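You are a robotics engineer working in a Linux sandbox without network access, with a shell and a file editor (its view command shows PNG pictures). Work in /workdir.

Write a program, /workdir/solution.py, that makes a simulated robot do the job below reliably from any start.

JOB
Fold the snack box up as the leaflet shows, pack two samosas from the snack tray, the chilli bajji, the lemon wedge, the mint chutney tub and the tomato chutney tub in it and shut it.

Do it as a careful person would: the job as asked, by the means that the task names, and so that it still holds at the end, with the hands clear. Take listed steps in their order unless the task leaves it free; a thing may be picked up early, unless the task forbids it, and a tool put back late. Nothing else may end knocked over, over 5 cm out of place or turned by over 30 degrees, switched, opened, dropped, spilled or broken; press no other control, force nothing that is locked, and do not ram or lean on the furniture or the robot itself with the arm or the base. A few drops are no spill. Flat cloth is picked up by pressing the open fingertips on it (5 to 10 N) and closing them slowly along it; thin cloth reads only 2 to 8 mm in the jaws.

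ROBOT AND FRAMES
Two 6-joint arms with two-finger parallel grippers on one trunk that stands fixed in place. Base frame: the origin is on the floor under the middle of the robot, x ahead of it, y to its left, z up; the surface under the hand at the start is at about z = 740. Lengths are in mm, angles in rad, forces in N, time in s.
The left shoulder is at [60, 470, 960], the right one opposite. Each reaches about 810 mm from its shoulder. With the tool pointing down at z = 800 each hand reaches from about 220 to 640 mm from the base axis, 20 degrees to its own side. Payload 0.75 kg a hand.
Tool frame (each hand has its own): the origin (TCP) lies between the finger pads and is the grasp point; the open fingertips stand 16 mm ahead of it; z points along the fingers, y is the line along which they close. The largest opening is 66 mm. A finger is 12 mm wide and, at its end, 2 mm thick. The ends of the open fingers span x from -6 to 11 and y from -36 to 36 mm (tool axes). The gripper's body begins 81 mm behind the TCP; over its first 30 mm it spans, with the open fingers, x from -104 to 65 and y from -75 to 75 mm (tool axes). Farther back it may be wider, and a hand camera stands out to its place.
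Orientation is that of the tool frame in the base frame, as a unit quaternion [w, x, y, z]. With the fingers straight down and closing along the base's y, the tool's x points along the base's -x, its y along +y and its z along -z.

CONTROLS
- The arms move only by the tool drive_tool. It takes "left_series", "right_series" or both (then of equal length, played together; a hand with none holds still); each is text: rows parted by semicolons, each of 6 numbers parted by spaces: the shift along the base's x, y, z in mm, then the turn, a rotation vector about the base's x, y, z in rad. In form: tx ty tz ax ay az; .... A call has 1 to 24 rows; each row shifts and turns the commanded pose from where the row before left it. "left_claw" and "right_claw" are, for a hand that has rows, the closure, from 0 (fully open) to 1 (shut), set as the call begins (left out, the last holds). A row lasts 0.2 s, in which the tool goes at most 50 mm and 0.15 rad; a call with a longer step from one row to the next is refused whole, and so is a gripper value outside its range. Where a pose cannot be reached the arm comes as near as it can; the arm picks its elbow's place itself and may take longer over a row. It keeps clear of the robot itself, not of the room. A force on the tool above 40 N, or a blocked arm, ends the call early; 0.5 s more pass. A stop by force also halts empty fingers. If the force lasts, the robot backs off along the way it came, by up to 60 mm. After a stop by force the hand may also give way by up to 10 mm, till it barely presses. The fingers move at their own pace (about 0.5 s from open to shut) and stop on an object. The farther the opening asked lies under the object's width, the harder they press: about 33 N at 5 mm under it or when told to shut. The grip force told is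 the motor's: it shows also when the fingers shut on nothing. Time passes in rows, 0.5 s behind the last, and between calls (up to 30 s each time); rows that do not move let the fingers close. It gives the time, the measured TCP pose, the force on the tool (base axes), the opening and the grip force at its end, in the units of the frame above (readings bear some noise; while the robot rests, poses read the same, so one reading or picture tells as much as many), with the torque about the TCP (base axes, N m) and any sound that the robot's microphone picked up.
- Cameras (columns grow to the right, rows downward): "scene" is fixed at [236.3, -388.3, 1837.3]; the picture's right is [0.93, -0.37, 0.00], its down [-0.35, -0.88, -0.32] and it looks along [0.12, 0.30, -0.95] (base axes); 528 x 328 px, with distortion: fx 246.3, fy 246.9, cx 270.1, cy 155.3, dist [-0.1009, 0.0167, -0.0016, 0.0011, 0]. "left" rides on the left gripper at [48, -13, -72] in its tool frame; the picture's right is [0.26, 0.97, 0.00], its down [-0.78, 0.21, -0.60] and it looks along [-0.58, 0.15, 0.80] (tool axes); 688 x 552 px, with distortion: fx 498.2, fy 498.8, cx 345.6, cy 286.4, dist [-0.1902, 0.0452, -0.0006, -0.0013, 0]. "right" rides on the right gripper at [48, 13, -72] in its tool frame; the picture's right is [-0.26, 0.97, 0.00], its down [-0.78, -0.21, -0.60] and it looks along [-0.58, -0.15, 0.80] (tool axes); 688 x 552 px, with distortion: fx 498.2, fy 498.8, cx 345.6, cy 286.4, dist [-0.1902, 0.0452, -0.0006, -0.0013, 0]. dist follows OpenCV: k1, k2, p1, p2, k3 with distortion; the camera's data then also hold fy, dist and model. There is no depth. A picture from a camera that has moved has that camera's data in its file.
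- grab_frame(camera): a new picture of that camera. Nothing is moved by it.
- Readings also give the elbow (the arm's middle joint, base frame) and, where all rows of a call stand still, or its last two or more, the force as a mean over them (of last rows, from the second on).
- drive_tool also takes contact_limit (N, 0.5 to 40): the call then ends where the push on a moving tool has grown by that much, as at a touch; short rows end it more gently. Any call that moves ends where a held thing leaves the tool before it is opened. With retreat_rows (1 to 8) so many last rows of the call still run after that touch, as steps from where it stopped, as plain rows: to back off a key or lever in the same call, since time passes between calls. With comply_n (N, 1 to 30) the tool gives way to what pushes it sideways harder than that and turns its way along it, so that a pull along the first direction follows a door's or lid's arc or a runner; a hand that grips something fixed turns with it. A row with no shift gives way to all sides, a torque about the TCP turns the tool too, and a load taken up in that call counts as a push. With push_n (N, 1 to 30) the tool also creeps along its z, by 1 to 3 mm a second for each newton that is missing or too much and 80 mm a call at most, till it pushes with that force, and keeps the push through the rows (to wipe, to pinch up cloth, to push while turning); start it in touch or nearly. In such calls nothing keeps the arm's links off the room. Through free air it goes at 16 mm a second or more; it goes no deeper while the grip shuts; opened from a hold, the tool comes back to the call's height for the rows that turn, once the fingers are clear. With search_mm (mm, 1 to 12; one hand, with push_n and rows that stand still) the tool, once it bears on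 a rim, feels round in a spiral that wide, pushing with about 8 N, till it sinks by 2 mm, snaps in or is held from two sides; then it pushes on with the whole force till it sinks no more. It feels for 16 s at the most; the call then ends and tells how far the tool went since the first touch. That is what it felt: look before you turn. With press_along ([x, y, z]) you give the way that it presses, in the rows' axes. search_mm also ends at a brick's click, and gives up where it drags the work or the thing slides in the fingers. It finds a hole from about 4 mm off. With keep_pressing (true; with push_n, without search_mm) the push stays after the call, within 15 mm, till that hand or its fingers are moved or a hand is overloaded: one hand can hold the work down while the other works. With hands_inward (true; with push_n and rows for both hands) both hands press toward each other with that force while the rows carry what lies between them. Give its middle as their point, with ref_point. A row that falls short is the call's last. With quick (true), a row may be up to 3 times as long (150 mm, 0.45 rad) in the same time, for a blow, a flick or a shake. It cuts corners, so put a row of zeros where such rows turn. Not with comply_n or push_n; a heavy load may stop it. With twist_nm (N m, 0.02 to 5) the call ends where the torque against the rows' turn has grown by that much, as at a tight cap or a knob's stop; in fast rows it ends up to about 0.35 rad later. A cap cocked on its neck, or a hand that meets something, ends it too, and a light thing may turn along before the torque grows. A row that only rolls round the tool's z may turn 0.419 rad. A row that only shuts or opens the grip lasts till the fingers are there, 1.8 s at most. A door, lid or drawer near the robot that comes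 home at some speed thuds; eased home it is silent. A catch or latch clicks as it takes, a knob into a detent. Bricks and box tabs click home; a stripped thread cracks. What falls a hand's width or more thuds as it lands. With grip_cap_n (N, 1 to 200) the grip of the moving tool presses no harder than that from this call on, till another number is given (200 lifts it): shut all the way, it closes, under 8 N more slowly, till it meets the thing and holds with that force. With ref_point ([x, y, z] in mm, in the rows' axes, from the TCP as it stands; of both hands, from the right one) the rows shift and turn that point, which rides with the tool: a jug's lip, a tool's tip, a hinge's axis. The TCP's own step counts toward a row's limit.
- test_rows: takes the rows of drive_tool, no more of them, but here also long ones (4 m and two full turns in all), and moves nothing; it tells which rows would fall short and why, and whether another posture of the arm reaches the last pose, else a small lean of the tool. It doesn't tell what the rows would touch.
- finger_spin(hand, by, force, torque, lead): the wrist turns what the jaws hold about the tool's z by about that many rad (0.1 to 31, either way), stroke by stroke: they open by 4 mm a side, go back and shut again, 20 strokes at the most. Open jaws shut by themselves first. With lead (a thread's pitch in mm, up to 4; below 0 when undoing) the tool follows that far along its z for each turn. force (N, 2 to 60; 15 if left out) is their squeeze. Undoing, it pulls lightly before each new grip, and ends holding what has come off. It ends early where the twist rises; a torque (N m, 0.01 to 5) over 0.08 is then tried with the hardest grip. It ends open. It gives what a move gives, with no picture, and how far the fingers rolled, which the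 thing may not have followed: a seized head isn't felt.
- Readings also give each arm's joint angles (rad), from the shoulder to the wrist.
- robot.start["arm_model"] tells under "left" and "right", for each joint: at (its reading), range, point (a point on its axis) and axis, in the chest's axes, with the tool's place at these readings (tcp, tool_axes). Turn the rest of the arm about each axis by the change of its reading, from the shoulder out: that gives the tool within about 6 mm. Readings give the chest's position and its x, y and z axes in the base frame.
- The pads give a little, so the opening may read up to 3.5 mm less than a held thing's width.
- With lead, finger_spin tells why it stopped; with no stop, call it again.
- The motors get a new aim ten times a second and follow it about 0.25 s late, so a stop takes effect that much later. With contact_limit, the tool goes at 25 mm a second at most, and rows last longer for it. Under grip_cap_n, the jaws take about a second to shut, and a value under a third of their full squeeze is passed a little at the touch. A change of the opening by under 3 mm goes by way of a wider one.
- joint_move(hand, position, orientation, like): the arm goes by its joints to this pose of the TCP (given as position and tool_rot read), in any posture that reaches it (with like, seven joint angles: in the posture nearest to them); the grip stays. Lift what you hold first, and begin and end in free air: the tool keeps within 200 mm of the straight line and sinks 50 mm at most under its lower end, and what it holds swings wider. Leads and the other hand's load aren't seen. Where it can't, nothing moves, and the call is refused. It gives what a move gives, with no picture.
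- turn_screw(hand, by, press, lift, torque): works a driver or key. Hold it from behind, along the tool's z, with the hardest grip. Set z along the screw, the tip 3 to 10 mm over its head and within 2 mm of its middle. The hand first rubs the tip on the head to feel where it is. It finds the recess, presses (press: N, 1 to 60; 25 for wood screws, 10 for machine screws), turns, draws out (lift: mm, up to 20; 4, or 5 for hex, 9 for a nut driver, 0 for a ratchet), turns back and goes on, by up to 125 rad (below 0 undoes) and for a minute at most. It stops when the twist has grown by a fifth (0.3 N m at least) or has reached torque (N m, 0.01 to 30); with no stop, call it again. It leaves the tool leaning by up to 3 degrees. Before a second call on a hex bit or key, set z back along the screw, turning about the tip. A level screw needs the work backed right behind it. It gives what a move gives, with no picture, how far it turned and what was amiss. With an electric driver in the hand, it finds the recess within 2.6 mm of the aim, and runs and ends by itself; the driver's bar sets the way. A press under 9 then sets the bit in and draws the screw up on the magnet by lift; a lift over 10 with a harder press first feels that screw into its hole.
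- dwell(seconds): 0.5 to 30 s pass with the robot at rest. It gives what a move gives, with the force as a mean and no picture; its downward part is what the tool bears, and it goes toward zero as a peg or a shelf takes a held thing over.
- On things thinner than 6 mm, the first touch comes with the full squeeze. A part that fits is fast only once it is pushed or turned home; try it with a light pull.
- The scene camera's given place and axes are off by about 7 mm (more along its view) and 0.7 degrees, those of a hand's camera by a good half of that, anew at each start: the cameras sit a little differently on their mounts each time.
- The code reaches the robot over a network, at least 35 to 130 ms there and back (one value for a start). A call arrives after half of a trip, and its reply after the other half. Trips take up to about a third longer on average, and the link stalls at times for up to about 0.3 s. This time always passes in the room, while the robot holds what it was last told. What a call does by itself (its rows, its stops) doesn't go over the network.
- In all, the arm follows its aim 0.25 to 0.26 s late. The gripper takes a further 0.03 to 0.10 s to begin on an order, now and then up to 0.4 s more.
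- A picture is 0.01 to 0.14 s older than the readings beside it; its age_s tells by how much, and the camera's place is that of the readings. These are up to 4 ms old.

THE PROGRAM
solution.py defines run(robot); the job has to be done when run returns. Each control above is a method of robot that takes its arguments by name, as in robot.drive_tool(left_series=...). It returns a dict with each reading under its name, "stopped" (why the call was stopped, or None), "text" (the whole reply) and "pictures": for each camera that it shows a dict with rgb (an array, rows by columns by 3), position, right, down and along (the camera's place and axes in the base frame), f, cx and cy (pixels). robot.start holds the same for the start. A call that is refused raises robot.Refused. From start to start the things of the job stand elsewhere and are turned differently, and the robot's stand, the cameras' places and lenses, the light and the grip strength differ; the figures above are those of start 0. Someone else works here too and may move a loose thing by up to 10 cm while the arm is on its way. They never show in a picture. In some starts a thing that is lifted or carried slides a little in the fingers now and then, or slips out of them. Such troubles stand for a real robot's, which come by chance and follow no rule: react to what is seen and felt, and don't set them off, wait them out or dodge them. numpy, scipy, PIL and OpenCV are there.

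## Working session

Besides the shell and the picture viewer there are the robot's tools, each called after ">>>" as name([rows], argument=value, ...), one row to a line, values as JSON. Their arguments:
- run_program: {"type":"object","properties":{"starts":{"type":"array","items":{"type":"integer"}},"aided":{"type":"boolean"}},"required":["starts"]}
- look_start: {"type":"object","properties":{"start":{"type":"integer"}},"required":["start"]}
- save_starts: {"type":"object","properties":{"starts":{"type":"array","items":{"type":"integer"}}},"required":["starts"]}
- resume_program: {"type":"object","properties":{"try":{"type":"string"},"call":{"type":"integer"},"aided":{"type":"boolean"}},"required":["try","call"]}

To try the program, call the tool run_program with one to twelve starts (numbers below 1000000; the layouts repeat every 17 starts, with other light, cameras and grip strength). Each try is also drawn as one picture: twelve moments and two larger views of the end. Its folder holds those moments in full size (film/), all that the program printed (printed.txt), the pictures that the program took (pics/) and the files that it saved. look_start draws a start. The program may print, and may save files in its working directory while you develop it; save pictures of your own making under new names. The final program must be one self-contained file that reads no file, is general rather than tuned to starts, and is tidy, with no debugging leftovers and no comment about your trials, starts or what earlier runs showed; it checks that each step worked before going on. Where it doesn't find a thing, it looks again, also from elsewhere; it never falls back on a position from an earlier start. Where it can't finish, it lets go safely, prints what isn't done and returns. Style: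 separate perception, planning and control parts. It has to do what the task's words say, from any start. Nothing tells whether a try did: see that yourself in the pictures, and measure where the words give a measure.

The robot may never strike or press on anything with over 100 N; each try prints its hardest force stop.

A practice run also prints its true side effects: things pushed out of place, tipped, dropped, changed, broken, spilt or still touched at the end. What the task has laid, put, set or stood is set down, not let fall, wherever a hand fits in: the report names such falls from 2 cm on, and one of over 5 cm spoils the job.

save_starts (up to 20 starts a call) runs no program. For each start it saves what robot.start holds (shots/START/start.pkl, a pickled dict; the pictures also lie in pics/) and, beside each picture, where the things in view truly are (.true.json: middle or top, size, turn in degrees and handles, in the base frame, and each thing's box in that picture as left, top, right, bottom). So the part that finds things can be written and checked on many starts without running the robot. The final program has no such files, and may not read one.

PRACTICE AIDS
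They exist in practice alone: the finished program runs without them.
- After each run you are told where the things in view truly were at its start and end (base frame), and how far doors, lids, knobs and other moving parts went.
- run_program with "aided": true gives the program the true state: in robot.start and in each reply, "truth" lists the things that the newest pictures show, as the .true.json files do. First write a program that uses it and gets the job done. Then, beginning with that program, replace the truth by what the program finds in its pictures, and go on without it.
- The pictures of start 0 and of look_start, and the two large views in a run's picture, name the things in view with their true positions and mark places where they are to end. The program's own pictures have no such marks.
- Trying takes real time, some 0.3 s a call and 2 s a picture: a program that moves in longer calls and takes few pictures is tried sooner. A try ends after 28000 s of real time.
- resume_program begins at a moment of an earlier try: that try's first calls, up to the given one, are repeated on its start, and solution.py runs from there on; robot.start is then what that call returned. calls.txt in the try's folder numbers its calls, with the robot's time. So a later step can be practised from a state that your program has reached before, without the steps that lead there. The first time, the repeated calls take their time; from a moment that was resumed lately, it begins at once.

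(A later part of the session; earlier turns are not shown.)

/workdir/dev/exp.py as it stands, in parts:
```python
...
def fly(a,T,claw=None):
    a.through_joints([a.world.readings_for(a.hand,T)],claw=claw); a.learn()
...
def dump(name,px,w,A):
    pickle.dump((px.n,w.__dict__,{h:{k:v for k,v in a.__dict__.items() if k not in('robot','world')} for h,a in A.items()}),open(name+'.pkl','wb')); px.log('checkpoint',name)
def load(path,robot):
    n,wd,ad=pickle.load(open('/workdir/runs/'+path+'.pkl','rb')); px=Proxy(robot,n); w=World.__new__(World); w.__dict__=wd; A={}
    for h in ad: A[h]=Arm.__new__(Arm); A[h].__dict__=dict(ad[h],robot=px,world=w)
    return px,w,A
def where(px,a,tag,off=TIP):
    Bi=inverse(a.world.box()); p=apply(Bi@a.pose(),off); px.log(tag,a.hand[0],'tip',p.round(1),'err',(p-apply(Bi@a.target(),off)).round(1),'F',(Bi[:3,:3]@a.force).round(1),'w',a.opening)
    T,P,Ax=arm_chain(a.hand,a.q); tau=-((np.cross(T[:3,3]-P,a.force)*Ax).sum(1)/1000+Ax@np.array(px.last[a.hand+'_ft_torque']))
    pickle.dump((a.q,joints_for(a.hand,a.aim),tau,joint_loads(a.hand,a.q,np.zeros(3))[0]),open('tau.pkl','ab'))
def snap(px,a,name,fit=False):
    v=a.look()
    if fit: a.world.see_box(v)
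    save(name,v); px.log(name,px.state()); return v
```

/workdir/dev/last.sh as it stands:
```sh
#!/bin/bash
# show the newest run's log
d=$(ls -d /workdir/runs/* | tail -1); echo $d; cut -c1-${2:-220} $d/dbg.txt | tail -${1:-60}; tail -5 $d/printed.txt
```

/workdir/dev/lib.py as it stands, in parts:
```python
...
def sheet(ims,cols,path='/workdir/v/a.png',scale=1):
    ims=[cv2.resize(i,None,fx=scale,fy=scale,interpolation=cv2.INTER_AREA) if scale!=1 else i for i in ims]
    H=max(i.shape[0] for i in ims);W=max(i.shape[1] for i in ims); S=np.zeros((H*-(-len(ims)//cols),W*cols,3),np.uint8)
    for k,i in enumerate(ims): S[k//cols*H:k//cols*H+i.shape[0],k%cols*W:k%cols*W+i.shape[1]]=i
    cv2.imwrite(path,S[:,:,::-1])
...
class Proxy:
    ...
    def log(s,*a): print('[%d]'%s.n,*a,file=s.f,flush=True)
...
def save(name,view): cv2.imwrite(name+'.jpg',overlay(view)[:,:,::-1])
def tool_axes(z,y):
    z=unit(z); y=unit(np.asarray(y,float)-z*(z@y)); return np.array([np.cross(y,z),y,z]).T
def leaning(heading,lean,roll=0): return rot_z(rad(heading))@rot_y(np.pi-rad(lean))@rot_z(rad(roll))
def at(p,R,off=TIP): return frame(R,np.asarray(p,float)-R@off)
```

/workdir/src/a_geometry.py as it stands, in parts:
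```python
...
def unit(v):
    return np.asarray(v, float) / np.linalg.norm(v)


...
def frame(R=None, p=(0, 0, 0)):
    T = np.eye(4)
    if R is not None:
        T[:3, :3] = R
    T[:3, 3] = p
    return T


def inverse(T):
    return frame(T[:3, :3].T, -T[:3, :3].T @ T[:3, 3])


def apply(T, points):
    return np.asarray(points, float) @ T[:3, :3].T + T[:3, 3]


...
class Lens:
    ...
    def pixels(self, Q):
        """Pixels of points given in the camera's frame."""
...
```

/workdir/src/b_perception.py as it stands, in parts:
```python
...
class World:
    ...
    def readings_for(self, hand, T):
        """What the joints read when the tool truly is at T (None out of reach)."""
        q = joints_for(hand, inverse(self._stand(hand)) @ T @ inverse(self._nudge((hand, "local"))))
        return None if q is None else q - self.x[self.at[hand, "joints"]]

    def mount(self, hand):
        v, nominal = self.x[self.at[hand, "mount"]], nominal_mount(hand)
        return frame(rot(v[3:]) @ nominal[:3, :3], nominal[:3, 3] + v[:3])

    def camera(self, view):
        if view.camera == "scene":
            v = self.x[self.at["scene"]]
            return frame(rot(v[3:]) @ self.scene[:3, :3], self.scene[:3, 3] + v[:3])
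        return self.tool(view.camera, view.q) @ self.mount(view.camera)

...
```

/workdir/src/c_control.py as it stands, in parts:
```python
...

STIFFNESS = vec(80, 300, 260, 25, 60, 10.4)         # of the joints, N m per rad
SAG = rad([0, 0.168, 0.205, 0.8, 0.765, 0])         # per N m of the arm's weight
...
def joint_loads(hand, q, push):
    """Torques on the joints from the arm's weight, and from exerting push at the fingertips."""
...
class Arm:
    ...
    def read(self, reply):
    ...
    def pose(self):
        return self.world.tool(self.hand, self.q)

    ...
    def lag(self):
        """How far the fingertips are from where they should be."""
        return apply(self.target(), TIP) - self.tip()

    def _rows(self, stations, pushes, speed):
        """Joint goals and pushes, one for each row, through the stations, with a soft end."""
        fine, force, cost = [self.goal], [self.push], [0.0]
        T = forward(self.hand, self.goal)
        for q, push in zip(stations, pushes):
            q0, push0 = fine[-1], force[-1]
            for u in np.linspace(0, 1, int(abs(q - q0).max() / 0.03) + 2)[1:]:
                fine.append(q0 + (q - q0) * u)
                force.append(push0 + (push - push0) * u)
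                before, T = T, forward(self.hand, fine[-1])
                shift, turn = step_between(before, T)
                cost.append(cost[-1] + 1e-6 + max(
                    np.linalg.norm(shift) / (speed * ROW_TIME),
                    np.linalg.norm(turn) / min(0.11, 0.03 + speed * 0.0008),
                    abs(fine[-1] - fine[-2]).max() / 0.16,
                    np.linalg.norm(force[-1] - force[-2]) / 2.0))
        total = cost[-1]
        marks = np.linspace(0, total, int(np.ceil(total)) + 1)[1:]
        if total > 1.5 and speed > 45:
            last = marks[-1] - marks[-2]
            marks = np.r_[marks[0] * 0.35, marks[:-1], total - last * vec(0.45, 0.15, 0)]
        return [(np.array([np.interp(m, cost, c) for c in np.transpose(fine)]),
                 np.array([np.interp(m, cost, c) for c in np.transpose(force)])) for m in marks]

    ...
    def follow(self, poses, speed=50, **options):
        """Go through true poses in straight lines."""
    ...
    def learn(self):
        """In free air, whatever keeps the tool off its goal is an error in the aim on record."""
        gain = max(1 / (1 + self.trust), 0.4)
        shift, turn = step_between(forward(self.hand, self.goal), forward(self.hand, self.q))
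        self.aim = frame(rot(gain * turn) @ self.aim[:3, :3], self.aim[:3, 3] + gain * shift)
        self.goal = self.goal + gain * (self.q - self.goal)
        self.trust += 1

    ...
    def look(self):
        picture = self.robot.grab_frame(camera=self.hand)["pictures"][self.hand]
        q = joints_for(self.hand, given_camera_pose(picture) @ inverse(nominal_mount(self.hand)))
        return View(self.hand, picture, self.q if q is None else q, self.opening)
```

```bash
cd /workdir; dev/last.sh 42 150
```

```text
/workdir/runs/014_start8
[23] hold l tip [48.4 -9.3  7.1] err [-1.6  0.7  1.2] F [-3.5 -2.8 19.7] w 65.7
[26] s0 box [422.0, 31.0, 741.0] 177.0 tilt 0 | 
[26] checkpoint down
[27] down r tip [ -0.7 148.8   2.2] err [-0.7 -0.2  0.7] F [-9.   3.5  5.3] w 66.0
[28] in r tip [ -1.6 143.3   2.2] err [-1.6 -1.7  0.7] F [-9.6 12.5  4.1] w 66.0
[29] lift r tip [ -1.6 143.2   3.8] err [-1.6 -1.7 -1.3] F [-0.8  9.7 -7. ] w 66.0
[30] s00 box [422.0, 31.0, 741.0] 177.0 tilt 0 | Rside=1.9
[31] lift r tip [ -1.6 142.9   4.6] err [-1.6 -1.8 -3. ] F [ 8.4  5.8 -6.6] w 66.0
[32] s01 box [422.0, 31.0, 741.0] 177.0 tilt 0 | Rside=2.8
[33] lift r tip [ -2.  142.6   8.4] err [-2.  -1.2 -4.2] F [ 3.9  7.6 -7. ] w 66.0
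[34] s02 box [422.0, 31.0, 741.0] 177.0 tilt 0 | Rside=1.9
[35] lift r tip [-11.8 104.3  19.6] err [-11.8 -37.7   0.6] F [ 3.3 -0.9 -4. ] w 66.0
[36] s03 box [422.0, 31.0, 741.0] 177.0 tilt 0 | Rside=0.5
[38] u0 box [422.0, 31.0, 741.0] 177.0 tilt 0 | Rside=0.5
[39] down r tip [ -0.6 148.5   2.4] err [-0.6 -0.5  0.9] F [-8.6  3.4  4.6] w 66.0
[40] in r tip [ -0.9 142.7   2.1] err [-0.9 -2.3  0.6] F [-6.9 12.5  5.9] w 66.0
[41] lift r tip [ -1.  142.2   2.8] err [-1.  -2.6 -2.2] F [ 0.8  8.4 -6. ] w 66.0
[42] s10 box [423.0, 31.0, 741.0] 177.0 tilt 0 | Rside=1.1
[43] lift r tip [ -1.2 142.1   4.2] err [-1.2 -2.5 -3.3] F [ 8.1  6.  -6.3] w 66.0
[44] s11 box [423.0, 31.0, 741.0] 177.0 tilt 0 | Rside=2.8
[45] lift r tip [ -1.4 141.9   8.3] err [-1.4 -2.  -4.3] F [ 6.1  7.  -8.1] w 66.0
[46] s12 box [423.0, 31.0, 741.0] 177.0 tilt 0 | Rside=7.2
[47] lift r tip [-12.6 103.3  19.1] err [-12.6 -38.7   0.1] F [ 3.5 -2.6 -4. ] w 66.0
[48] s13 box [423.0, 31.0, 741.0] 177.0 tilt 0 | Rside=0.3
[50] u1 box [423.0, 31.0, 741.0] 177.0 tilt 0 | Rside=0.3
[52] u9 box [423.0, 32.0, 741.0] 177.0 tilt 0 | Rside=0.3
[52] hold l tip [48.5 -9.3  7.1] err [-1.6  0.7  1.2] F [-3.5 -2.8 19.7] w 65.7
```

```bash
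cd /workdir && python - <<'EOF'
import cv2,numpy as np
ims=[]
for n in 's00 s01 s02 s10 s11 s12'.split():
    i=cv2.imread('runs/014_start8/%s.jpg'%n)[90:250,440:600]; i=cv2.resize(i,None,fx=2.6,fy=2.6,interpolation=cv2.INTER_CUBIC); cv2.putText(i,n,(4,16),0,.6,(0,255,255)); ims.append(i)
cv2.imwrite('v/a.png',np.vstack([np.hstack(ims[:3]),np.hstack(ims[3:])]))
EOF
cat > dev/id4.py <<'EOF'
exec(open('/workdir/dev/lib.py').read())
D=[]
for f in glob.glob('/workdir/runs/*/tau.pkl'):
    f=open(f,'rb')
    try:
        while 1: D.append(pickle.load(f))
    except EOFError: pass
q,aim,tau,g=map(np.array,zip(*D)); e=aim-q+SAG*g
for j in range(6):
    c=np.polyfit(e[:,j],tau[:,j],1); print(j,c,np.degrees(np.ptp(e[:,j])),np.corrcoef(e[:,j],tau[:,j])[0,1])
EOF
python dev/id4.py
```

```text
0 [75.69 -0.03] 4.011236029588592 0.9900894421569204
1 [163.78  -0.73] 4.297997997266318 0.9267994636200697
2 [188.45   0.14] 2.634768906224267 0.9201354211421446
3 [32.72 -0.25] 3.326147520182819 0.9182125773863682
4 [25.68 -0.65] 1.3305097841828608 0.2708631094105732
5 [ 3.21 -0.08] 2.0222266192066707 0.17939705808606182
```

View /workdir/v/a.png

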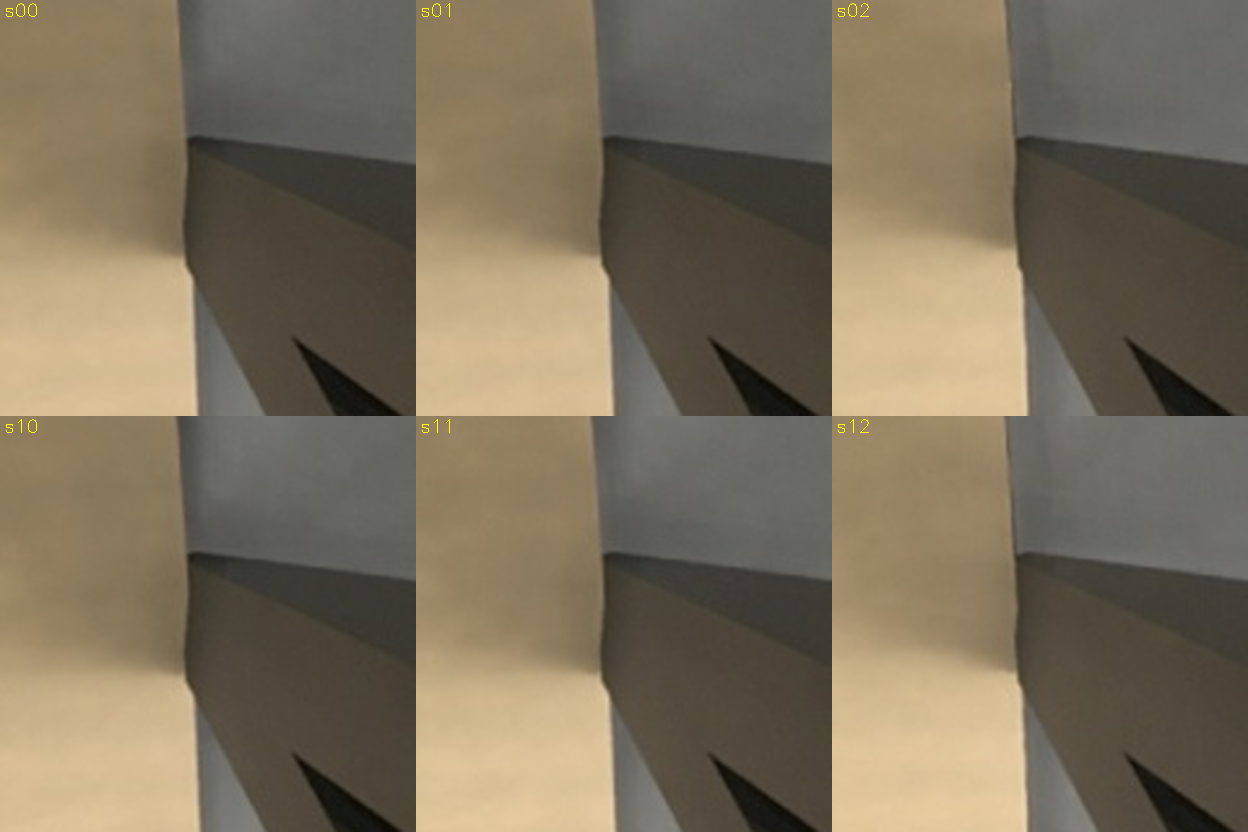

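```bash
cd /workdir && sed -i 's/STIFFNESS = vec(80, 300, 260, 25, 60, 10.4)/STIFFNESS = vec(76, 265, 227, 33, 60, 10.4) /' src/c_control.py && cat > solution.py <<'EOF'
exec(open('/workdir/dev/exp.py').read())
def run(robot):
    px,w,A=load('013_start8/cal',robot); L,R=A['left'],A['right']; B=w.box()
    H=B@at([50,-10,CARD+3],leaning(-170,38,0)); fly(L,frame(H[:3,:3],H[:3,3]+[0,0,50]),claw=66); H2=frame(H[:3,:3],H[:3,3]+[0,0,15]); L.follow([H2]); L.learn()
    L.follow([H,H],30,push=[(0,0,0),(0,0,-27)]); where(px,L,'hold')
    off=vec(3.5,33,16); Fb=lambda *f:B[:3,:3]@vec(*f)
    for rep,(lx,ly,N,top,sp) in enumerate([(.2,0,9,14,25),(.2,0,9,25,25),(.2,0,14,25,25),(.2,.08,14,40,25)]):
        Rt=tool_axes([lx,ly,-1],[0,1,0]); P=lambda y,z:B@at([-10,y,z],Rt,off)
        if rep==0: fly(R,P(155,70),claw=66); R.follow([P(153,15)]); R.learn(); snap(px,R,'s0',True); B=w.box()
        R.follow([P(150,10),P(147,.5)],25); where(px,R,'down',off)
        R.follow([P(144,0),P(144,0)],20,push=[(0,0,0),Fb(0,-N,-2)]); where(px,R,'in',off)
        y0=apply(inverse(B)@R.pose(),off)[1]
        ph=rad(np.linspace(0,top,6)); R.follow([P(y0-48.3+48.3*np.cos(a),1+48.3*np.sin(a)) for a in ph],sp,push=[Fb(0,-N*np.cos(a)-2*np.sin(a),-N*np.sin(a)+2*np.cos(a)) for a in ph]); where(px,R,'lift',off); snap(px,R,'s%d'%rep)
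        px.dwell(seconds=3); snap(px,R,'t%d'%rep)
        T=R.pose(); R.follow([T],30); R.follow([frame(T[:3,:3],T[:3,3]+[0,0,8]),P(158,30)],30); snap(px,R,'u%d'%rep); R.learn()
    px.dwell(seconds=10); snap(px,R,'u9'); where(px,L,'hold')
EOF
```

```text
(no output)
```

>>> resume_program(try="013_start8", call=20, aided=true)

```text
start 8: the program ran to its end; ended at 139 s after 44 calls; force stops 0; side effects: snack box is still touched; picture: runs/015_start8/film.png
truly, at the start (base frame, mm): snack box middle [422.0, 31.0, 741.0], turned 177.0 degrees; samosa middle [569.0, 425.0, 762.0], turned 92.0 degrees; snack box inside top [422.0, 29.0, 743.0], turned 177.0 degrees; samosa middle [505.0, 446.0, 762.0], turned 152.0 degrees; chilli bajji middle [412.0, 405.0, 756.0], turned -178.0 degrees; lemon wedge middle [405.0, 462.0, 755.0], turned -168.0 degrees; mint chutney tub middle [642.0, -427.0, 755.0], turned 151.0 degrees; tomato chutney tub middle [315.0, -388.0, 755.0], turned 179.0 degrees; snack box right back ear middle [295.0, -83.0, 741.0], turned to 0.0 degrees (shut 90.0, open 0.0); snack box back wall middle [415.0, -90.0, 741.0], turned to -0.0 degrees (shut 90.0, open 0.0); snack box right lid wing middle [298.0, -203.0, 741.0], turned to 0.0 degrees (shut 90.0, open 0.0); snack box lid middle [409.0, -205.0, 741.0], turned to 0.0 degrees (shut 90.0, open 0.0); snack box right side middle [301.0, 37.0, 741.0], turned to 0.0 degrees (shut 90.0, open 0.0); snack box left back ear middle [536.0, -96.0, 741.0], turned to 0.0 degrees (shut 90.0, open 0.0); snack box left lid wing middle [520.0, -214.0, 741.0], turned to 0.0 degrees (shut 90.0, open 0.0); snack box left side middle [542.0, 24.0, 741.0], turned to 0.0 degrees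 (shut 90.0, open 0.0)
truly, at the end (base frame, mm): snack box middle [436.0, 41.0, 741.0], turned 180.0 degrees; samosa middle [569.0, 425.0, 762.0], turned 92.0 degrees; snack box inside top [436.0, 40.0, 743.0], turned 180.0 degrees; samosa middle [505.0, 446.0, 762.0], turned 152.0 degrees; chilli bajji middle [412.0, 405.0, 756.0], turned -178.0 degrees; lemon wedge middle [405.0, 462.0, 755.0], turned -168.0 degrees; mint chutney tub middle [642.0, -427.0, 755.0], turned 151.0 degrees; tomato chutney tub middle [315.0, -388.0, 755.0], turned 179.0 degrees; snack box right side middle [315.0, 42.0, 742.0], turned to 0.1 degrees (shut 90.0, open 0.0); snack box front wall middle [436.0, 162.0, 742.0], turned to 0.2 degrees (shut 90.0, open 0.0); snack box wall top middle [436.0, 190.0, 742.0], turned to -0.0 degrees (shut 90.0, open 0.0); snack box inner wall middle [436.0, 216.0, 742.0], turned to -0.0 degrees (shut 90.0, open 0.0); snack box right back ear middle [316.0, -79.0, 742.0], turned to 0.2 degrees (shut 90.0, open 0.0); snack box left front ear middle [557.0, 164.0, 742.0], turned to 0.1 degrees (shut 90.0, open 0.0); snack box left side middle [557.0, 41.0, 742.0], turned to 0.1 degrees (shut 90.0, open 0.0); snack box right front ear middle [316.0, 164.0, 742.0], turned to 0.1 degrees (shut 90.0, open 0.0)
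truly, parts that move: snack box right back ear turns from 90 (shut) to 0 (open) degrees: 0 at the start, 0 to 0.2 on the way, 0.2 at the end; snack box back wall turns from 90 (shut) to 0 (open) degrees: -0 at the start, -0 to 0.1 on the way, 0 at the end; snack box right lid wing turns from 90 (shut) to 0 (open) degrees: 0 at the start, 0 to 0 on the way, 0 at the end; snack box lid turns from 90 (shut) to 0 (open) degrees: 0 at the start, 0 to 0 on the way, 0 at the end; snack box right side turns from 90 (shut) to 0 (open) degrees: 0 at the start, 0 to 0.2 on the way, 0.1 at the end; snack box left back ear turns from 90 (shut) to 0 (open) degrees: 0 at the start, 0 to 0 on the way, 0 at the end; snack box left lid wing turns from 90 (shut) to 0 (open) degrees: 0 at the start, 0 to 0 on the way, 0 at the end; snack box left side turns from 90 (shut) to 0 (open) degrees: 0 at the start, 0 to 0.1 on the way, 0.1 at the end
```

```bash
cd /workdir; dev/last.sh 42 150
```

```text
/workdir/runs/015_start8
[23] hold l tip [ 49.4 -10.2   6.8] err [-0.6 -0.2  0.9] F [-3.1 -4.5 27.1] w 65.8
[26] s0 box [422.0, 30.0, 741.0] 177.0 tilt 0 | 
[27] down r tip [ -9.  147.1   4. ] err [1.  0.1 3.5] F [-10.3   5.9   6. ] w 65.8
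[28] in r tip [ -8.6 143.3   3.3] err [ 1.4 -0.7  3.3] F [-6.6 14.5  7.6] w 66.0
[29] lift r tip [-22.4  96.9  15.3] err [-12.4 -44.9   2.7] F [ 0.9 -2.  -3.8] w 66.0
[30] s0 box [422.0, 30.0, 741.0] 177.0 tilt 0 | Rside=0.2
[32] t0 box [422.0, 30.0, 741.0] 177.0 tilt 0 | Rside=0.2
[35] u0 box [422.0, 31.0, 741.0] 177.0 tilt 0 | Rside=0.2
[36] down r tip [ -9.8 147.5   4.3] err [0.2 0.5 3.8] F [-10.6   4.8   7.4] w 65.8
[37] in r tip [ -8.8 142.8   3.2] err [ 1.2 -1.2  3.2] F [-8.2 15.1  8.7] w 65.9
[38] lift r tip [-24.5  96.6  19.9] err [-14.5 -41.7  -1.5] F [ 0.2  0.5 -4.7] w 65.9
[39] s1 box [422.0, 31.0, 741.0] 177.0 tilt 0 | 
[41] t1 box [422.0, 31.0, 741.0] 177.0 tilt 0 | 
[44] u1 box [422.0, 31.0, 741.0] 177.0 tilt 0 | 
[45] down r tip [ -9.4 146.7   4.3] err [ 0.6 -0.3  3.8] F [-10.5   6.2   6.4] w 65.9
[46] in r tip [ -9.  140.6   2.5] err [ 1.  -3.4  2.5] F [-6.  18.2  5.9] w 66.1
[47] lift r tip [-33.2  75.4  18.7] err [-23.2 -60.6  -2.7] F [-1.3  0.4 -3.5] w 66.0
[48] s2 box [427.0, 33.0, 741.0] 179.0 tilt 0 | 
[50] t2 box [427.0, 33.0, 741.0] 179.0 tilt 0 | 
[53] u2 box [427.0, 33.0, 741.0] 179.0 tilt 0 | 
[54] down r tip [ -6.6 144.9   8.9] err [ 3.4 -2.1  8.4] F [-12.1   7.1  11.5] w 65.5
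[55] in r tip [-27.9  76.3   4.8] err [-17.9 -67.7   4.8] F [-5.5  3.4  2.1] w 66.0
[56] lift r tip [-26.6  56.6  11.2] err [-16.6  -8.4 -20.8] F [-20.   23.4  -0.6] w 66.0
[57] s3 box [436.0, 41.0, 741.0] -180.0 tilt 0 | front=0.2 Rbackear=0.2
[59] t3 box [436.0, 41.0, 741.0] -180.0 tilt 0 | front=0.2 Rbackear=0.2
[62] u3 box [436.0, 42.0, 741.0] 180.0 tilt 0 | front=0.2 Rbackear=0.2
[64] u9 box [436.0, 41.0, 741.0] 180.0 tilt 0 | front=0.2 Rbackear=0.2
[64] hold l tip [ 49.4 -10.2   6.8] err [-0.6 -0.2  0.9] F [-3.1 -4.5 27.1] w 65.8
```

```bash
cd /workdir && sed -i 's/\[(.2,0,9,14,25),(.2,0,9,25,25),(.2,0,14,25,25),(.2,.08,14,40,25)\]/[(.2,-.1,9,12,25),(.2,-.1,9,25,25),(.1,-.1,13,25,25),(.1,-.1,13,40,25)]/; s/P(150,10),P(147,.5)/P(150,10),P(148,.5)/' solution.py
```

```text
(no output)
```

>>> resume_program(try="013_start8", call=20, aided=true)

```text
start 8: the program ran to its end; ended at 135 s after 44 calls; force stops 0; side effects: snack box is still touched; picture: runs/016_start8/film.png
truly, at the start (base frame, mm): snack box middle [422.0, 31.0, 741.0], turned 177.0 degrees; samosa middle [569.0, 425.0, 762.0], turned 92.0 degrees; snack box inside top [422.0, 29.0, 743.0], turned 177.0 degrees; samosa middle [505.0, 446.0, 762.0], turned 152.0 degrees; chilli bajji middle [412.0, 405.0, 756.0], turned -178.0 degrees; lemon wedge middle [405.0, 462.0, 755.0], turned -168.0 degrees; mint chutney tub middle [642.0, -427.0, 755.0], turned 151.0 degrees; tomato chutney tub middle [315.0, -388.0, 755.0], turned 179.0 degrees; snack box right back ear middle [295.0, -83.0, 741.0], turned to 0.0 degrees (shut 90.0, open 0.0); snack box back wall middle [415.0, -90.0, 741.0], turned to -0.0 degrees (shut 90.0, open 0.0); snack box right lid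 wing middle [298.0, -203.0, 741.0], turned to 0.0 degrees (shut 90.0, open 0.0); snack box lid middle [409.0, -205.0, 741.0], turned to 0.0 degrees (shut 90.0, open 0.0); snack box right side middle [301.0, 37.0, 741.0], turned to 0.0 degrees (shut 90.0, open 0.0); snack box left back ear middle [536.0, -96.0, 741.0], turned to 0.0 degrees (shut 90.0, open 0.0); snack box left lid wing middle [520.0, -214.0, 741.0], turned to 0.0 degrees (shut 90.0, open 0.0); snack box left side middle [542.0, 24.0, 741.0], turned to 0.0 degrees (shut 90.0, open 0.0)
truly, at the end (base frame, mm): snack box middle [435.0, 38.0, 741.0], turned -178.0 degrees; samosa middle [569.0, 425.0, 762.0], turned 92.0 degrees; snack box inside top [435.0, 36.0, 743.0], turned -178.0 degrees; samosa middle [505.0, 446.0, 762.0], turned 152.0 degrees; chilli bajji middle [412.0, 405.0, 756.0], turned -178.0 degrees; lemon wedge middle [405.0, 462.0, 755.0], turned -168.0 degrees; mint chutney tub middle [642.0, -427.0, 755.0], turned 151.0 degrees; tomato chutney tub middle [315.0, -388.0, 755.0], turned 179.0 degrees; snack box right side middle [315.0, 33.0, 741.0], turned to 0.0 degrees (shut 90.0, open 0.0); snack box front wall middle [431.0, 158.0, 742.0], turned to 0.2 degrees (shut 90.0, open 0.0); snack box wall top middle [429.0, 186.0, 742.0], turned to -0.0 degrees (shut 90.0, open 0.0); snack box inner wall middle [428.0, 213.0, 742.0], turned to -0.0 degrees (shut 90.0, open 0.0); snack box left side middle [556.0, 42.0, 742.0], turned to 0.1 degrees (shut 90.0, open 0.0); snack box left front ear middle [551.0, 165.0, 742.0], turned to 0.0 degrees (shut 90.0, open 0.0); snack box right front ear middle [310.0, 155.0, 742.0], turned to 0.0 degrees (shut 90.0, open 0.0); snack box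 back wall middle [440.0, -83.0, 741.0], turned to 0.0 degrees (shut 90.0, open 0.0)
truly, parts that move: snack box right back ear turns from 90 (shut) to 0 (open) degrees: 0 at the start, 0 to 0.2 on the way, 0.2 at the end; snack box back wall turns from 90 (shut) to 0 (open) degrees: -0 at the start, -0 to -0 on the way, 0 at the end; snack box right lid wing turns from 90 (shut) to 0 (open) degrees: 0 at the start, 0 to 0 on the way, 0 at the end; snack box lid turns from 90 (shut) to 0 (open) degrees: 0 at the start, 0 to 0 on the way, 0 at the end; snack box right side turns from 90 (shut) to 0 (open) degrees: 0 at the start, 0 to 9.9 on the way, 0 at the end; snack box left back ear turns from 90 (shut) to 0 (open) degrees: 0 at the start, 0 to 0 on the way, 0 at the end; snack box left lid wing turns from 90 (shut) to 0 (open) degrees: 0 at the start, 0 to 0 on the way, 0 at the end; snack box left side turns from 90 (shut) to 0 (open) degrees: 0 at the start, 0 to 0.1 on the way, 0.1 at the end
```

```bash
cd /workdir; dev/last.sh 42 150
```

```text
/workdir/runs/016_start8
[23] hold l tip [ 49.3 -10.1   6.8] err [-0.7 -0.1  0.9] F [-4.4 -3.  26. ] w 65.7
[26] s0 box [422.0, 31.0, 741.0] 177.0 tilt 0 | 
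[27] down r tip [-10.5 148.1   1. ] err [-0.5  0.1  0.5] F [-9.4  4.3  3.3] w 66.0
[28] in r tip [-10.4 143.2   0.9] err [-0.4 -0.8  0.9] F [-10.9  15.    6.6] w 66.0
[29] lift r tip [-10.4 141.8   7.5] err [-0.4 -0.4 -3.5] F [ 2.8 10.1 -8.2] w 66.0
[30] s0 box [423.0, 32.0, 741.0] 177.0 tilt 0 | Rside=8.2
[32] t0 box [423.0, 32.0, 741.0] 177.0 tilt 0 | Rside=9.9
[35] u0 box [423.0, 32.0, 741.0] 177.0 tilt 0 | Rside=0.2
[36] down r tip [ -9.8 147.2   1.3] err [ 0.2 -0.8  0.8] F [-5.7  3.6  2.7] w 66.0
[37] in r tip [-10.5 141.7   1.2] err [-0.5 -2.3  1.2] F [-8.4 13.3  6.6] w 66.0
[38] lift r tip [-24.7  94.2  21.1] err [-14.7 -43.   -0.3] F [ 1.  -1.3 -4.8] w 66.0
[39] s1 box [423.0, 32.0, 741.0] 177.0 tilt 0 | 
[41] t1 box [423.0, 32.0, 741.0] 177.0 tilt 0 | 
[44] u1 box [423.0, 32.0, 741.0] 177.0 tilt 0 | 
[45] down r tip [-11.3 147.2   0.4] err [-1.3 -0.8 -0.1] F [-11.5   4.7   3.6] w 66.0
[46] in r tip [-10.5 141.1   0.2] err [-0.5 -2.9  0.2] F [-5.3 16.7  6.1] w 66.1
[47] lift r tip [-33.1  78.6  17.5] err [-23.1 -57.9  -3.9] F [ 0.   0.  -3.9] w 66.0
[48] s2 box [428.0, 34.0, 741.0] 179.0 tilt 0 | front=0.3 Rbackear=0.2
[50] t2 box [428.0, 34.0, 741.0] 179.0 tilt 0 | front=0.3 Rbackear=0.2
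[53] u2 box [428.0, 34.0, 741.0] 179.0 tilt 0 | front=0.3 Rbackear=0.2
[54] down r tip [-10.7 147.7   0.4] err [-0.7 -0.3 -0.1] F [-11.2   5.4   4.1] w 66.0
[55] in r tip [-12.4 136.    0.4] err [-2.4 -8.   0.4] F [-8.1 17.3  6.4] w 66.1
[56] lift r tip [-36.6  71.8  22. ] err [-26.6 -52.9 -10.1] F [-1.5  1.2 -4. ] w 66.0
[57] s3 box [436.0, 37.0, 741.0] -178.0 tilt 0 | front=0.2 Rbackear=0.2
[59] t3 box [435.0, 37.0, 741.0] -178.0 tilt 0 | front=0.2 Rbackear=0.2
[62] u3 box [435.0, 38.0, 741.0] -178.0 tilt 0 | front=0.2 Rbackear=0.2
[64] u9 box [435.0, 38.0, 741.0] -178.0 tilt 0 | front=0.2 Rbackear=0.2
[64] hold l tip [ 49.3 -10.1   6.8] err [-0.7 -0.1  0.9] F [-4.4 -3.  26. ] w 65.7
```

```bash
cd /workdir && cat > solution.py <<'EOF'
exec(open('/workdir/dev/exp.py').read())
def run(robot):
    px,w,A=load('013_start8/cal',robot); L,R=A['left'],A['right']; out=[]
    c=vec(400,150,1090); eye=vec(330,-230,1110)
    al=unit(c-eye); rt=unit(np.cross(al,EZ))
    C=frame(np.array([-rt,np.cross(al,-rt),al]).T,eye); T=C@inverse(w.mount('right')); px.log(np.degrees(w.readings_for('right',T)))
    fly(R,T)
    for k,rl in enumerate([-100,-55,-10,35,80,125]):
        fly(L,frame(leaning(rl,0),c-[0,0,90]),claw=66); v=R.look(); out.append((v.rgb,v.lens,inverse(w.camera(v))@L.pose())); save('g%d'%k,v)
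    pickle.dump([(a,b.__dict__,c) for a,b,c in out],open('g.pkl','wb'))
EOF
```

```text
(no output)
```

>>> resume_program(try="013_start8", call=20, aided=true)

```text
start 8: the program ran to its end; ended at 68 s after 13 calls; force stops 0; side effects: none; picture: runs/017_start8/film.png
truly, at the start (base frame, mm): snack box middle [422.0, 31.0, 741.0], turned 177.0 degrees; samosa middle [569.0, 425.0, 762.0], turned 92.0 degrees; snack box inside top [422.0, 29.0, 743.0], turned 177.0 degrees; samosa middle [505.0, 446.0, 762.0], turned 152.0 degrees; chilli bajji middle [412.0, 405.0, 756.0], turned -178.0 degrees; lemon wedge middle [405.0, 462.0, 755.0], turned -168.0 degrees; mint chutney tub middle [642.0, -427.0, 755.0], turned 151.0 degrees; tomato chutney tub middle [315.0, -388.0, 755.0], turned 179.0 degrees; snack box right back ear middle [295.0, -83.0, 741.0], turned to 0.0 degrees (shut 90.0, open 0.0); snack box back wall middle [415.0, -90.0, 741.0], turned to -0.0 degrees (shut 90.0, open 0.0); snack box right lid wing middle [298.0, -203.0, 741.0], turned to 0.0 degrees (shut 90.0, open 0.0); snack box lid middle [409.0, -205.0, 741.0], turned to 0.0 degrees (shut 90.0, open 0.0); snack box right side middle [301.0, 37.0, 741.0], turned to 0.0 degrees (shut 90.0, open 0.0); snack box left back ear middle [536.0, -96.0, 741.0], turned to 0.0 degrees (shut 90.0, open 0.0); snack box left lid wing middle [520.0, -214.0, 741.0], turned to 0.0 degrees (shut 90.0, open 0.0); snack box left side middle [542.0, 24.0, 741.0], turned to 0.0 degrees (shut 90.0, open 0.0)
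truly, at the end (base frame, mm): snack box middle [422.0, 31.0, 741.0], turned 177.0 degrees; samosa middle [569.0, 425.0, 762.0], turned 92.0 degrees; snack box inside top [422.0, 29.0, 743.0], turned 177.0 degrees; samosa middle [505.0, 446.0, 762.0], turned 152.0 degrees; chilli bajji middle [412.0, 405.0, 756.0], turned -178.0 degrees; lemon wedge middle [405.0, 462.0, 755.0], turned -168.0 degrees; mint chutney tub middle [642.0, -427.0, 755.0], turned 151.0 degrees; tomato chutney tub middle [315.0, -388.0, 755.0], turned 179.0 degrees; snack box front wall middle [428.0, 151.0, 741.0], turned to -0.0 degrees (shut 90.0, open 0.0); snack box wall top middle [430.0, 179.0, 741.0], turned to -0.0 degrees (shut 90.0, open 0.0); snack box inner wall middle [431.0, 206.0, 741.0], turned to 0.0 degrees (shut 90.0, open 0.0); snack box right front ear middle [308.0, 159.0, 741.0], turned to -0.0 degrees (shut 90.0, open 0.0); snack box right side middle [301.0, 37.0, 741.0], turned to 0.0 degrees (shut 90.0, open 0.0); snack box left side middle [542.0, 24.0, 741.0], turned to 0.0 degrees (shut 90.0, open 0.0); snack box back wall middle [415.0, -90.0, 741.0], turned to -0.0 degrees (shut 90.0, open 0.0); snack box right back ear middle [295.0, -83.0, 741.0], turned to 0.0 degrees (shut 90.0, open 0.0)
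truly, parts that move: snack box right back ear turns from 90 (shut) to 0 (open) degrees: 0 at the start, 0 to 0 on the way, 0 at the end; snack box back wall turns from 90 (shut) to 0 (open) degrees: -0 at the start, -0 to -0 on the way, -0 at the end; snack box right lid wing turns from 90 (shut) to 0 (open) degrees: 0 at the start, 0 to 0 on the way, 0 at the end; snack box lid turns from 90 (shut) to 0 (open) degrees: 0 at the start, 0 to 0 on the way, 0 at the end; snack box right side turns from 90 (shut) to 0 (open) degrees: 0 at the start, 0 to 0 on the way, 0 at the end; snack box left back ear turns from 90 (shut) to 0 (open) degrees: 0 at the start, 0 to 0 on the way, 0 at the end; snack box left lid wing turns from 90 (shut) to 0 (open) degrees: 0 at the start, 0 to 0 on the way, 0 at the end; snack box left side turns from 90 (shut) to 0 (open) degrees: 0 at the start, 0 to 0 on the way, 0 at the end
```

```bash
cd /workdir && dev/last.sh; cat > dev/g1.py <<'EOF'
exec(open('/workdir/dev/lib.py').read())
G=pickle.load(open(glob.glob('/workdir/runs/*/g.pkl')[-1],'rb')); ims=[]
for rgb,ld,T in G:
    L=Lens.__new__(Lens); L.__dict__=ld; eye=inverse(T)[:3,3]; d=unit([eye[0],eye[1],0]); u=np.cross(EZ,d)
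    U,Z=np.meshgrid(np.arange(-125,125,.6),np.arange(-270,30,.6)); P=U[...,None]*u+Z[...,None]*EZ
    uv=L.pixels(apply(T,P)).astype(np.float32); im=cv2.remap((255*(rgb/255.)**.5).astype(np.uint8),uv[...,0],uv[...,1],cv2.INTER_CUBIC)
    for a in range(-100,101,50): cv2.line(im,(int((a+125)/.6),0),(int((a+125)/.6),500),(255,255,0) if a else (255,0,0),1)
    for z in range(-250,1,50): cv2.line(im,(0,int((z+270)/.6)),(500,int((z+270)/.6)),(255,255,0) if z else (255,0,0),1)
    cv2.putText(im,'right=(%.2f,%.2f) eye z %d d %d'%(u[0],u[1],eye[2],np.hypot(*eye[:2])),(4,14),0,.5,(0,255,255)); ims.append(im)
sheet(ims,3)
EOF
python dev/g1.py
```

```text
/workdir/runs/017_start8
[20] [ 33.53  -9.08 105.63  42.95  50.75 -80.21]
```

View /workdir/v/a.png

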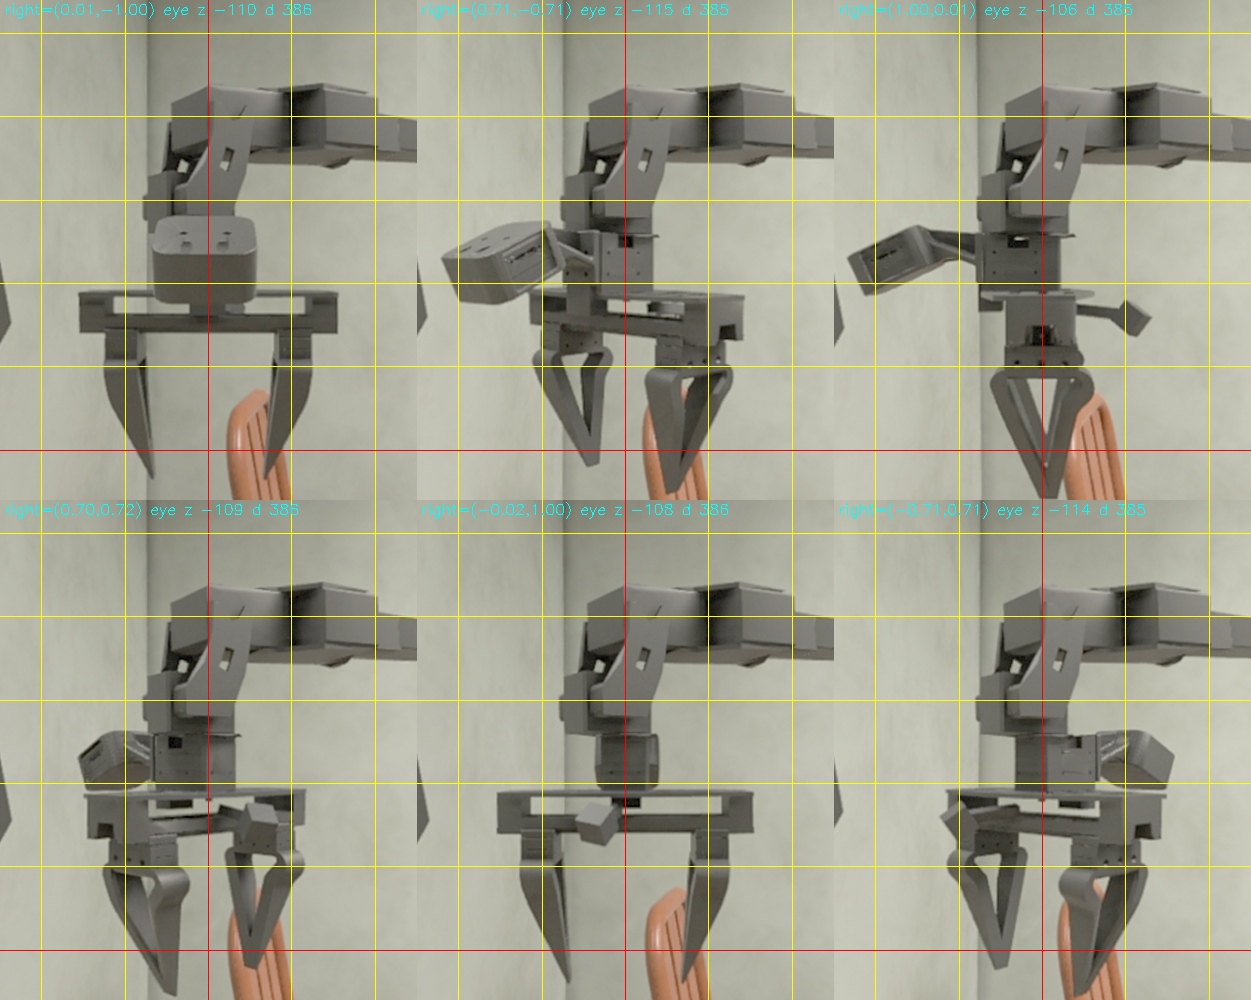

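```bash
cd /workdir && cat > solution.py <<'EOF'
exec(open('/workdir/dev/exp.py').read())
def run(robot):
    px,w,A=load('013_start8/cal',robot); L,R=A['left'],A['right']; B=w.box()
    Rh=tool_axes([-.7,-.2,-1],[0,1,.15]); H=B@at([25,-112,CARD+3],Rh); px.log(np.degrees(w.readings_for('left',H)))
    fly(L,frame(H[:3,:3],H[:3,3]+[0,0,50]),claw=0); H2=frame(H[:3,:3],H[:3,3]+[0,0,15]); L.follow([H2]); L.learn()
    L.follow([H,H],30,push=[(0,0,0),(0,0,-24)]); where(px,L,'hold')
    off=vec(3.5,33,16); Fb=lambda *f:B[:3,:3]@vec(*f); N=5; r=241.5
    def P(y,z,a=0): return B@at([0,y,z],rot(-EX*(0-a*.8))@tool_axes([.2,-.12,-1],[0,1,0]),off)
    arc=lambda a:P(-96.6+r*np.cos(a),1+r*np.sin(a),a); F=lambda a:Fb(0,-N*np.cos(a)-1*np.sin(a),-N*np.sin(a)+1*np.cos(a))
    fly(R,P(155,70),claw=66); R.follow([P(153,15)]); R.learn(); snap(px,R,'s0',True); B=w.box()
    R.follow([P(150,10),P(148,.5)],25); where(px,R,'down',off)
    R.follow([P(144,0),P(144,0)],20,push=[(0,0,0),Fb(0,-N,-2)]); where(px,R,'in',off); dump('in',px,w,A)
    a0=0
    for k,top in enumerate([5,10,20,30,40,30,20,10,3]):
        ph=rad(np.linspace(a0,top,4)); a0=top; R.follow([arc(a) for a in ph],30,push=[F(a) for a in ph]); where(px,R,'lift%d'%top,off); snap(px,L,'s%d'%(k+1))
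        if R.lag()@Fb(0,1,0)>15: break
    T=R.pose(); R.follow([T],30); R.follow([P(158,apply(inverse(B)@T,off)[2]),P(165,60)],30); snap(px,L,'u0'); snap(px,R,'u1')
    L.follow([H2,frame(H[:3,:3],H[:3,3]+[0,0,70])],40); snap(px,L,'u2'); px.dwell(seconds=20); snap(px,L,'u3'); dump('far',px,w,A)
EOF
```

```text
(no output)
```

>>> resume_program(try="013_start8", call=20, aided=true)

```text
start 8: the program ran to its end; ended at 105 s after 24 calls; force stops 0; side effects: none; picture: runs/018_start8/film.png
truly, at the start (base frame, mm): snack box middle [422.0, 31.0, 741.0], turned 177.0 degrees; samosa middle [569.0, 425.0, 762.0], turned 92.0 degrees; snack box inside top [422.0, 29.0, 743.0], turned 177.0 degrees; samosa middle [505.0, 446.0, 762.0], turned 152.0 degrees; chilli bajji middle [412.0, 405.0, 756.0], turned -178.0 degrees; lemon wedge middle [405.0, 462.0, 755.0], turned -168.0 degrees; mint chutney tub middle [642.0, -427.0, 755.0], turned 151.0 degrees; tomato chutney tub middle [315.0, -388.0, 755.0], turned 179.0 degrees; snack box right back ear middle [295.0, -83.0, 741.0], turned to 0.0 degrees (shut 90.0, open 0.0); snack box back wall middle [415.0, -90.0, 741.0], turned to -0.0 degrees (shut 90.0, open 0.0); snack box right lid wing middle [298.0, -203.0, 741.0], turned to 0.0 degrees (shut 90.0, open 0.0); snack box lid middle [409.0, -205.0, 741.0], turned to 0.0 degrees (shut 90.0, open 0.0); snack box right side middle [301.0, 37.0, 741.0], turned to 0.0 degrees (shut 90.0, open 0.0); snack box left back ear middle [536.0, -96.0, 741.0], turned to 0.0 degrees (shut 90.0, open 0.0); snack box left lid wing middle [520.0, -214.0, 741.0], turned to 0.0 degrees (shut 90.0, open 0.0); snack box left side middle [542.0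, 24.0, 741.0], turned to 0.0 degrees (shut 90.0, open 0.0)
truly, at the end (base frame, mm): snack box middle [420.0, 33.0, 741.0], turned 177.0 degrees; samosa middle [569.0, 425.0, 762.0], turned 92.0 degrees; snack box inside top [420.0, 31.0, 743.0], turned 177.0 degrees; samosa middle [505.0, 446.0, 762.0], turned 152.0 degrees; chilli bajji middle [412.0, 405.0, 756.0], turned -178.0 degrees; lemon wedge middle [405.0, 462.0, 755.0], turned -168.0 degrees; mint chutney tub middle [642.0, -427.0, 755.0], turned 151.0 degrees; tomato chutney tub middle [315.0, -388.0, 755.0], turned 179.0 degrees; snack box right side middle [299.0, 38.0, 742.0], turned to 0.7 degrees (shut 90.0, open 0.0); snack box left side middle [540.0, 27.0, 743.0], turned to 3.4 degrees (shut 90.0, open 0.0); snack box left front ear middle [546.0, 149.0, 743.0], turned to 0.1 degrees (shut 90.0, open 0.0); snack box right front ear middle [306.0, 161.0, 742.0], turned to -0.0 degrees (shut 90.0, open 0.0); snack box front wall middle [426.0, 153.0, 742.0], turned to 0.2 degrees (shut 90.0, open 0.0); snack box wall top middle [427.0, 181.0, 742.0], turned to -0.0 degrees (shut 90.0, open 0.0); snack box left back ear middle [534.0, -93.0, 743.0], turned to 0.2 degrees (shut 90.0, open 0.0); snack box back wall middle [414.0, -88.0, 742.0], turned to 0.0 degrees (shut 90.0, open 0.0)
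truly, parts that move: snack box right back ear turns from 90 (shut) to 0 (open) degrees: 0 at the start, -0.1 to 0 on the way, -0 at the end; snack box back wall turns from 90 (shut) to 0 (open) degrees: -0 at the start, -0 to 5.4 on the way, 0 at the end; snack box right lid wing turns from 90 (shut) to 0 (open) degrees: 0 at the start, 0 to 0 on the way, 0 at the end; snack box lid turns from 90 (shut) to 0 (open) degrees: 0 at the start, 0 to 0 on the way, 0 at the end; snack box right side turns from 90 (shut) to 0 (open) degrees: 0 at the start, 0 to 3.9 on the way, 0.7 at the end; snack box left back ear turns from 90 (shut) to 0 (open) degrees: 0 at the start, 0 to 0.2 on the way, 0.2 at the end; snack box left lid wing turns from 90 (shut) to 0 (open) degrees: 0 at the start, 0 to 0 on the way, 0 at the end; snack box left side turns from 90 (shut) to 0 (open) degrees: 0 at the start, 0 to 18.6 on the way, 3.4 at the end
```

```bash
cd /workdir; dev/last.sh 42 190
```

```text
/workdir/runs/018_start8
[20] [33.4  53.18 72.29 44.52 31.35 94.85]
[23] hold l tip [  26.  -112.5    6.5] err [ 1.  -0.5  0.6] F [-4.7 -4.2 22.5] w 0.0
[26] s0 box [422.0, 31.0, 742.0] 177.0 tilt 0 | 
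[27] down r tip [ -0.2 148.5   0.9] err [-0.2  0.5  0.4] F [-10.4   4.8   3.6] w 66.0
[28] in r tip [ -0.3 143.7   1.2] err [-0.3 -0.3  1.2] F [-4.8  7.2  5.5] w 66.0
[28] checkpoint in
[29] lift5 r tip [ -0.4 142.4  22. ] err [-0.4 -1.6 -0. ] F [-0.6  6.  -5.5] w 66.0
[30] s1 box [422.0, 31.0, 750.0] 177.0 tilt 5 | Rside=1.0 Lside=4.8 front=0.5 back=1.5
[31] lift10 r tip [ -0.6 139.9  42.4] err [-0.6 -1.4 -0.5] F [ 0.1  6.6 -4.3] w 66.0
[32] s2 box [423.0, 31.0, 758.0] 177.0 tilt 10 | Rside=2.2 Lside=9.6 front=1.2 back=3.0
[33] lift20 r tip [ -0.4 129.5  81.1] err [-0.4 -0.9 -2.5] F [-9.9 11.1  0.4] w 66.0
[34] s3 box [427.0, 31.0, 772.0] 177.0 tilt 19 | Rside=3.9 Lside=18.6 front=2.2 back=5.4
[35] lift30 r tip [-10.4  90.1 117.8] err [-10.4 -22.4  -3.9] F [-13.4   9.2   0.1] w 66.0
[36] s4 box [421.0, 31.0, 744.0] 177.0 tilt 1 | Lside=1.4 front=0.2 Rside=0.7 Lbackear=0.2
[39] u0 box [421.0, 31.0, 744.0] 177.0 tilt 1 | Lside=1.4 Rside=0.7 front=0.2 Rfrontear=-0.2 Lbackear=0.2
[40] u1 box [421.0, 31.0, 744.0] 177.0 tilt 1 | Lside=1.4 Rside=0.7 front=0.2 Rfrontear=-0.2 Lbackear=0.2
[42] u2 box [420.0, 33.0, 741.0] 177.0 tilt 0 | Rside=0.7 Lside=3.4 front=0.2 Lbackear=0.2
[44] u3 box [420.0, 33.0, 741.0] 177.0 tilt 0 | Rside=0.7 Lside=3.4 front=0.2 Lbackear=0.2
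[44] checkpoint far
```

```bash
cd /workdir && python - <<'EOF'
s=open('src/c_control.py').read()
s=s.replace('''    def _rows(self''','''    def exerted(self):
        """The force that the fingertips exert, reckoned from how far the joints trail."""
        J = np.array([joint_loads(self.hand, self.q, e)[1] / STIFFNESS for e in np.eye(3)]).T
        return self.push + np.linalg.lstsq(J, self.q - self.goal, rcond=None)[0]

    def _rows(self''',1)
open('src/c_control.py','w').write(s)
s=open('dev/exp.py').read()
s=s.replace("""'F',(Bi[:3,:3]@a.force).round(1)""","""'F',(Bi[:3,:3]@a.force).round(1),'ex',(Bi[:3,:3]@a.exerted()).round(1)""")
open('dev/exp.py','w').write(s)
EOF
cat > solution.py <<'EOF'
exec(open('/workdir/dev/exp.py').read())
def run(robot):
    px,w,A=load('018_start8/in',robot); L,R=A['left'],A['right']; B=w.box()
    off=vec(3.5,33,16); Fb=lambda *f:B[:3,:3]@vec(*f); N=9; r=241.5
    up=lambda T,d:frame(T[:3,:3],T[:3,3]+[0,0,d])
    def P(y,z,a=0,x=0): return B@at([x,y,z],rot(EX*a)@tool_axes([.2,-.12,-1],[0,1,0]),off)
    arc=lambda a:P(-96.6+r*np.cos(a),1+r*np.sin(a),a*.8); F=lambda a:Fb(0,-N*np.cos(a)-1*np.sin(a),-N*np.sin(a)+1*np.cos(a))
    R.follow([P(144,0)],20,push=Fb(0,-N,-2)); a0=0
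    for k,top in enumerate([15,25,33,42]):
        ph=rad(np.linspace(a0,top,4)); a0=top; R.follow([arc(a) for a in ph],30,push=[F(a) for a in ph]); where(px,R,'lift%d'%top,off); snap(px,L,'s%d'%(k+1))
        if R.lag()@Fb(0,1,0)>15: break
    ph=rad(np.linspace(a0,a0-15,4)); R.follow([arc(a) for a in ph],30,push=[F(a) for a in ph]); a=ph[-1]; snap(px,L,'t0')
    R.follow([arc(a)],30); R.follow([P(-96.6+(r+25)*np.cos(a),(r+25)*np.sin(a),a*.8)],30); snap(px,L,'t1'); dump('up',px,w,A)
    R.follow([P(170,100,0)],60); snap(px,R,'t2'); px.dwell(seconds=10); snap(px,L,'t3')
EOF
```

```text
(no output)
```

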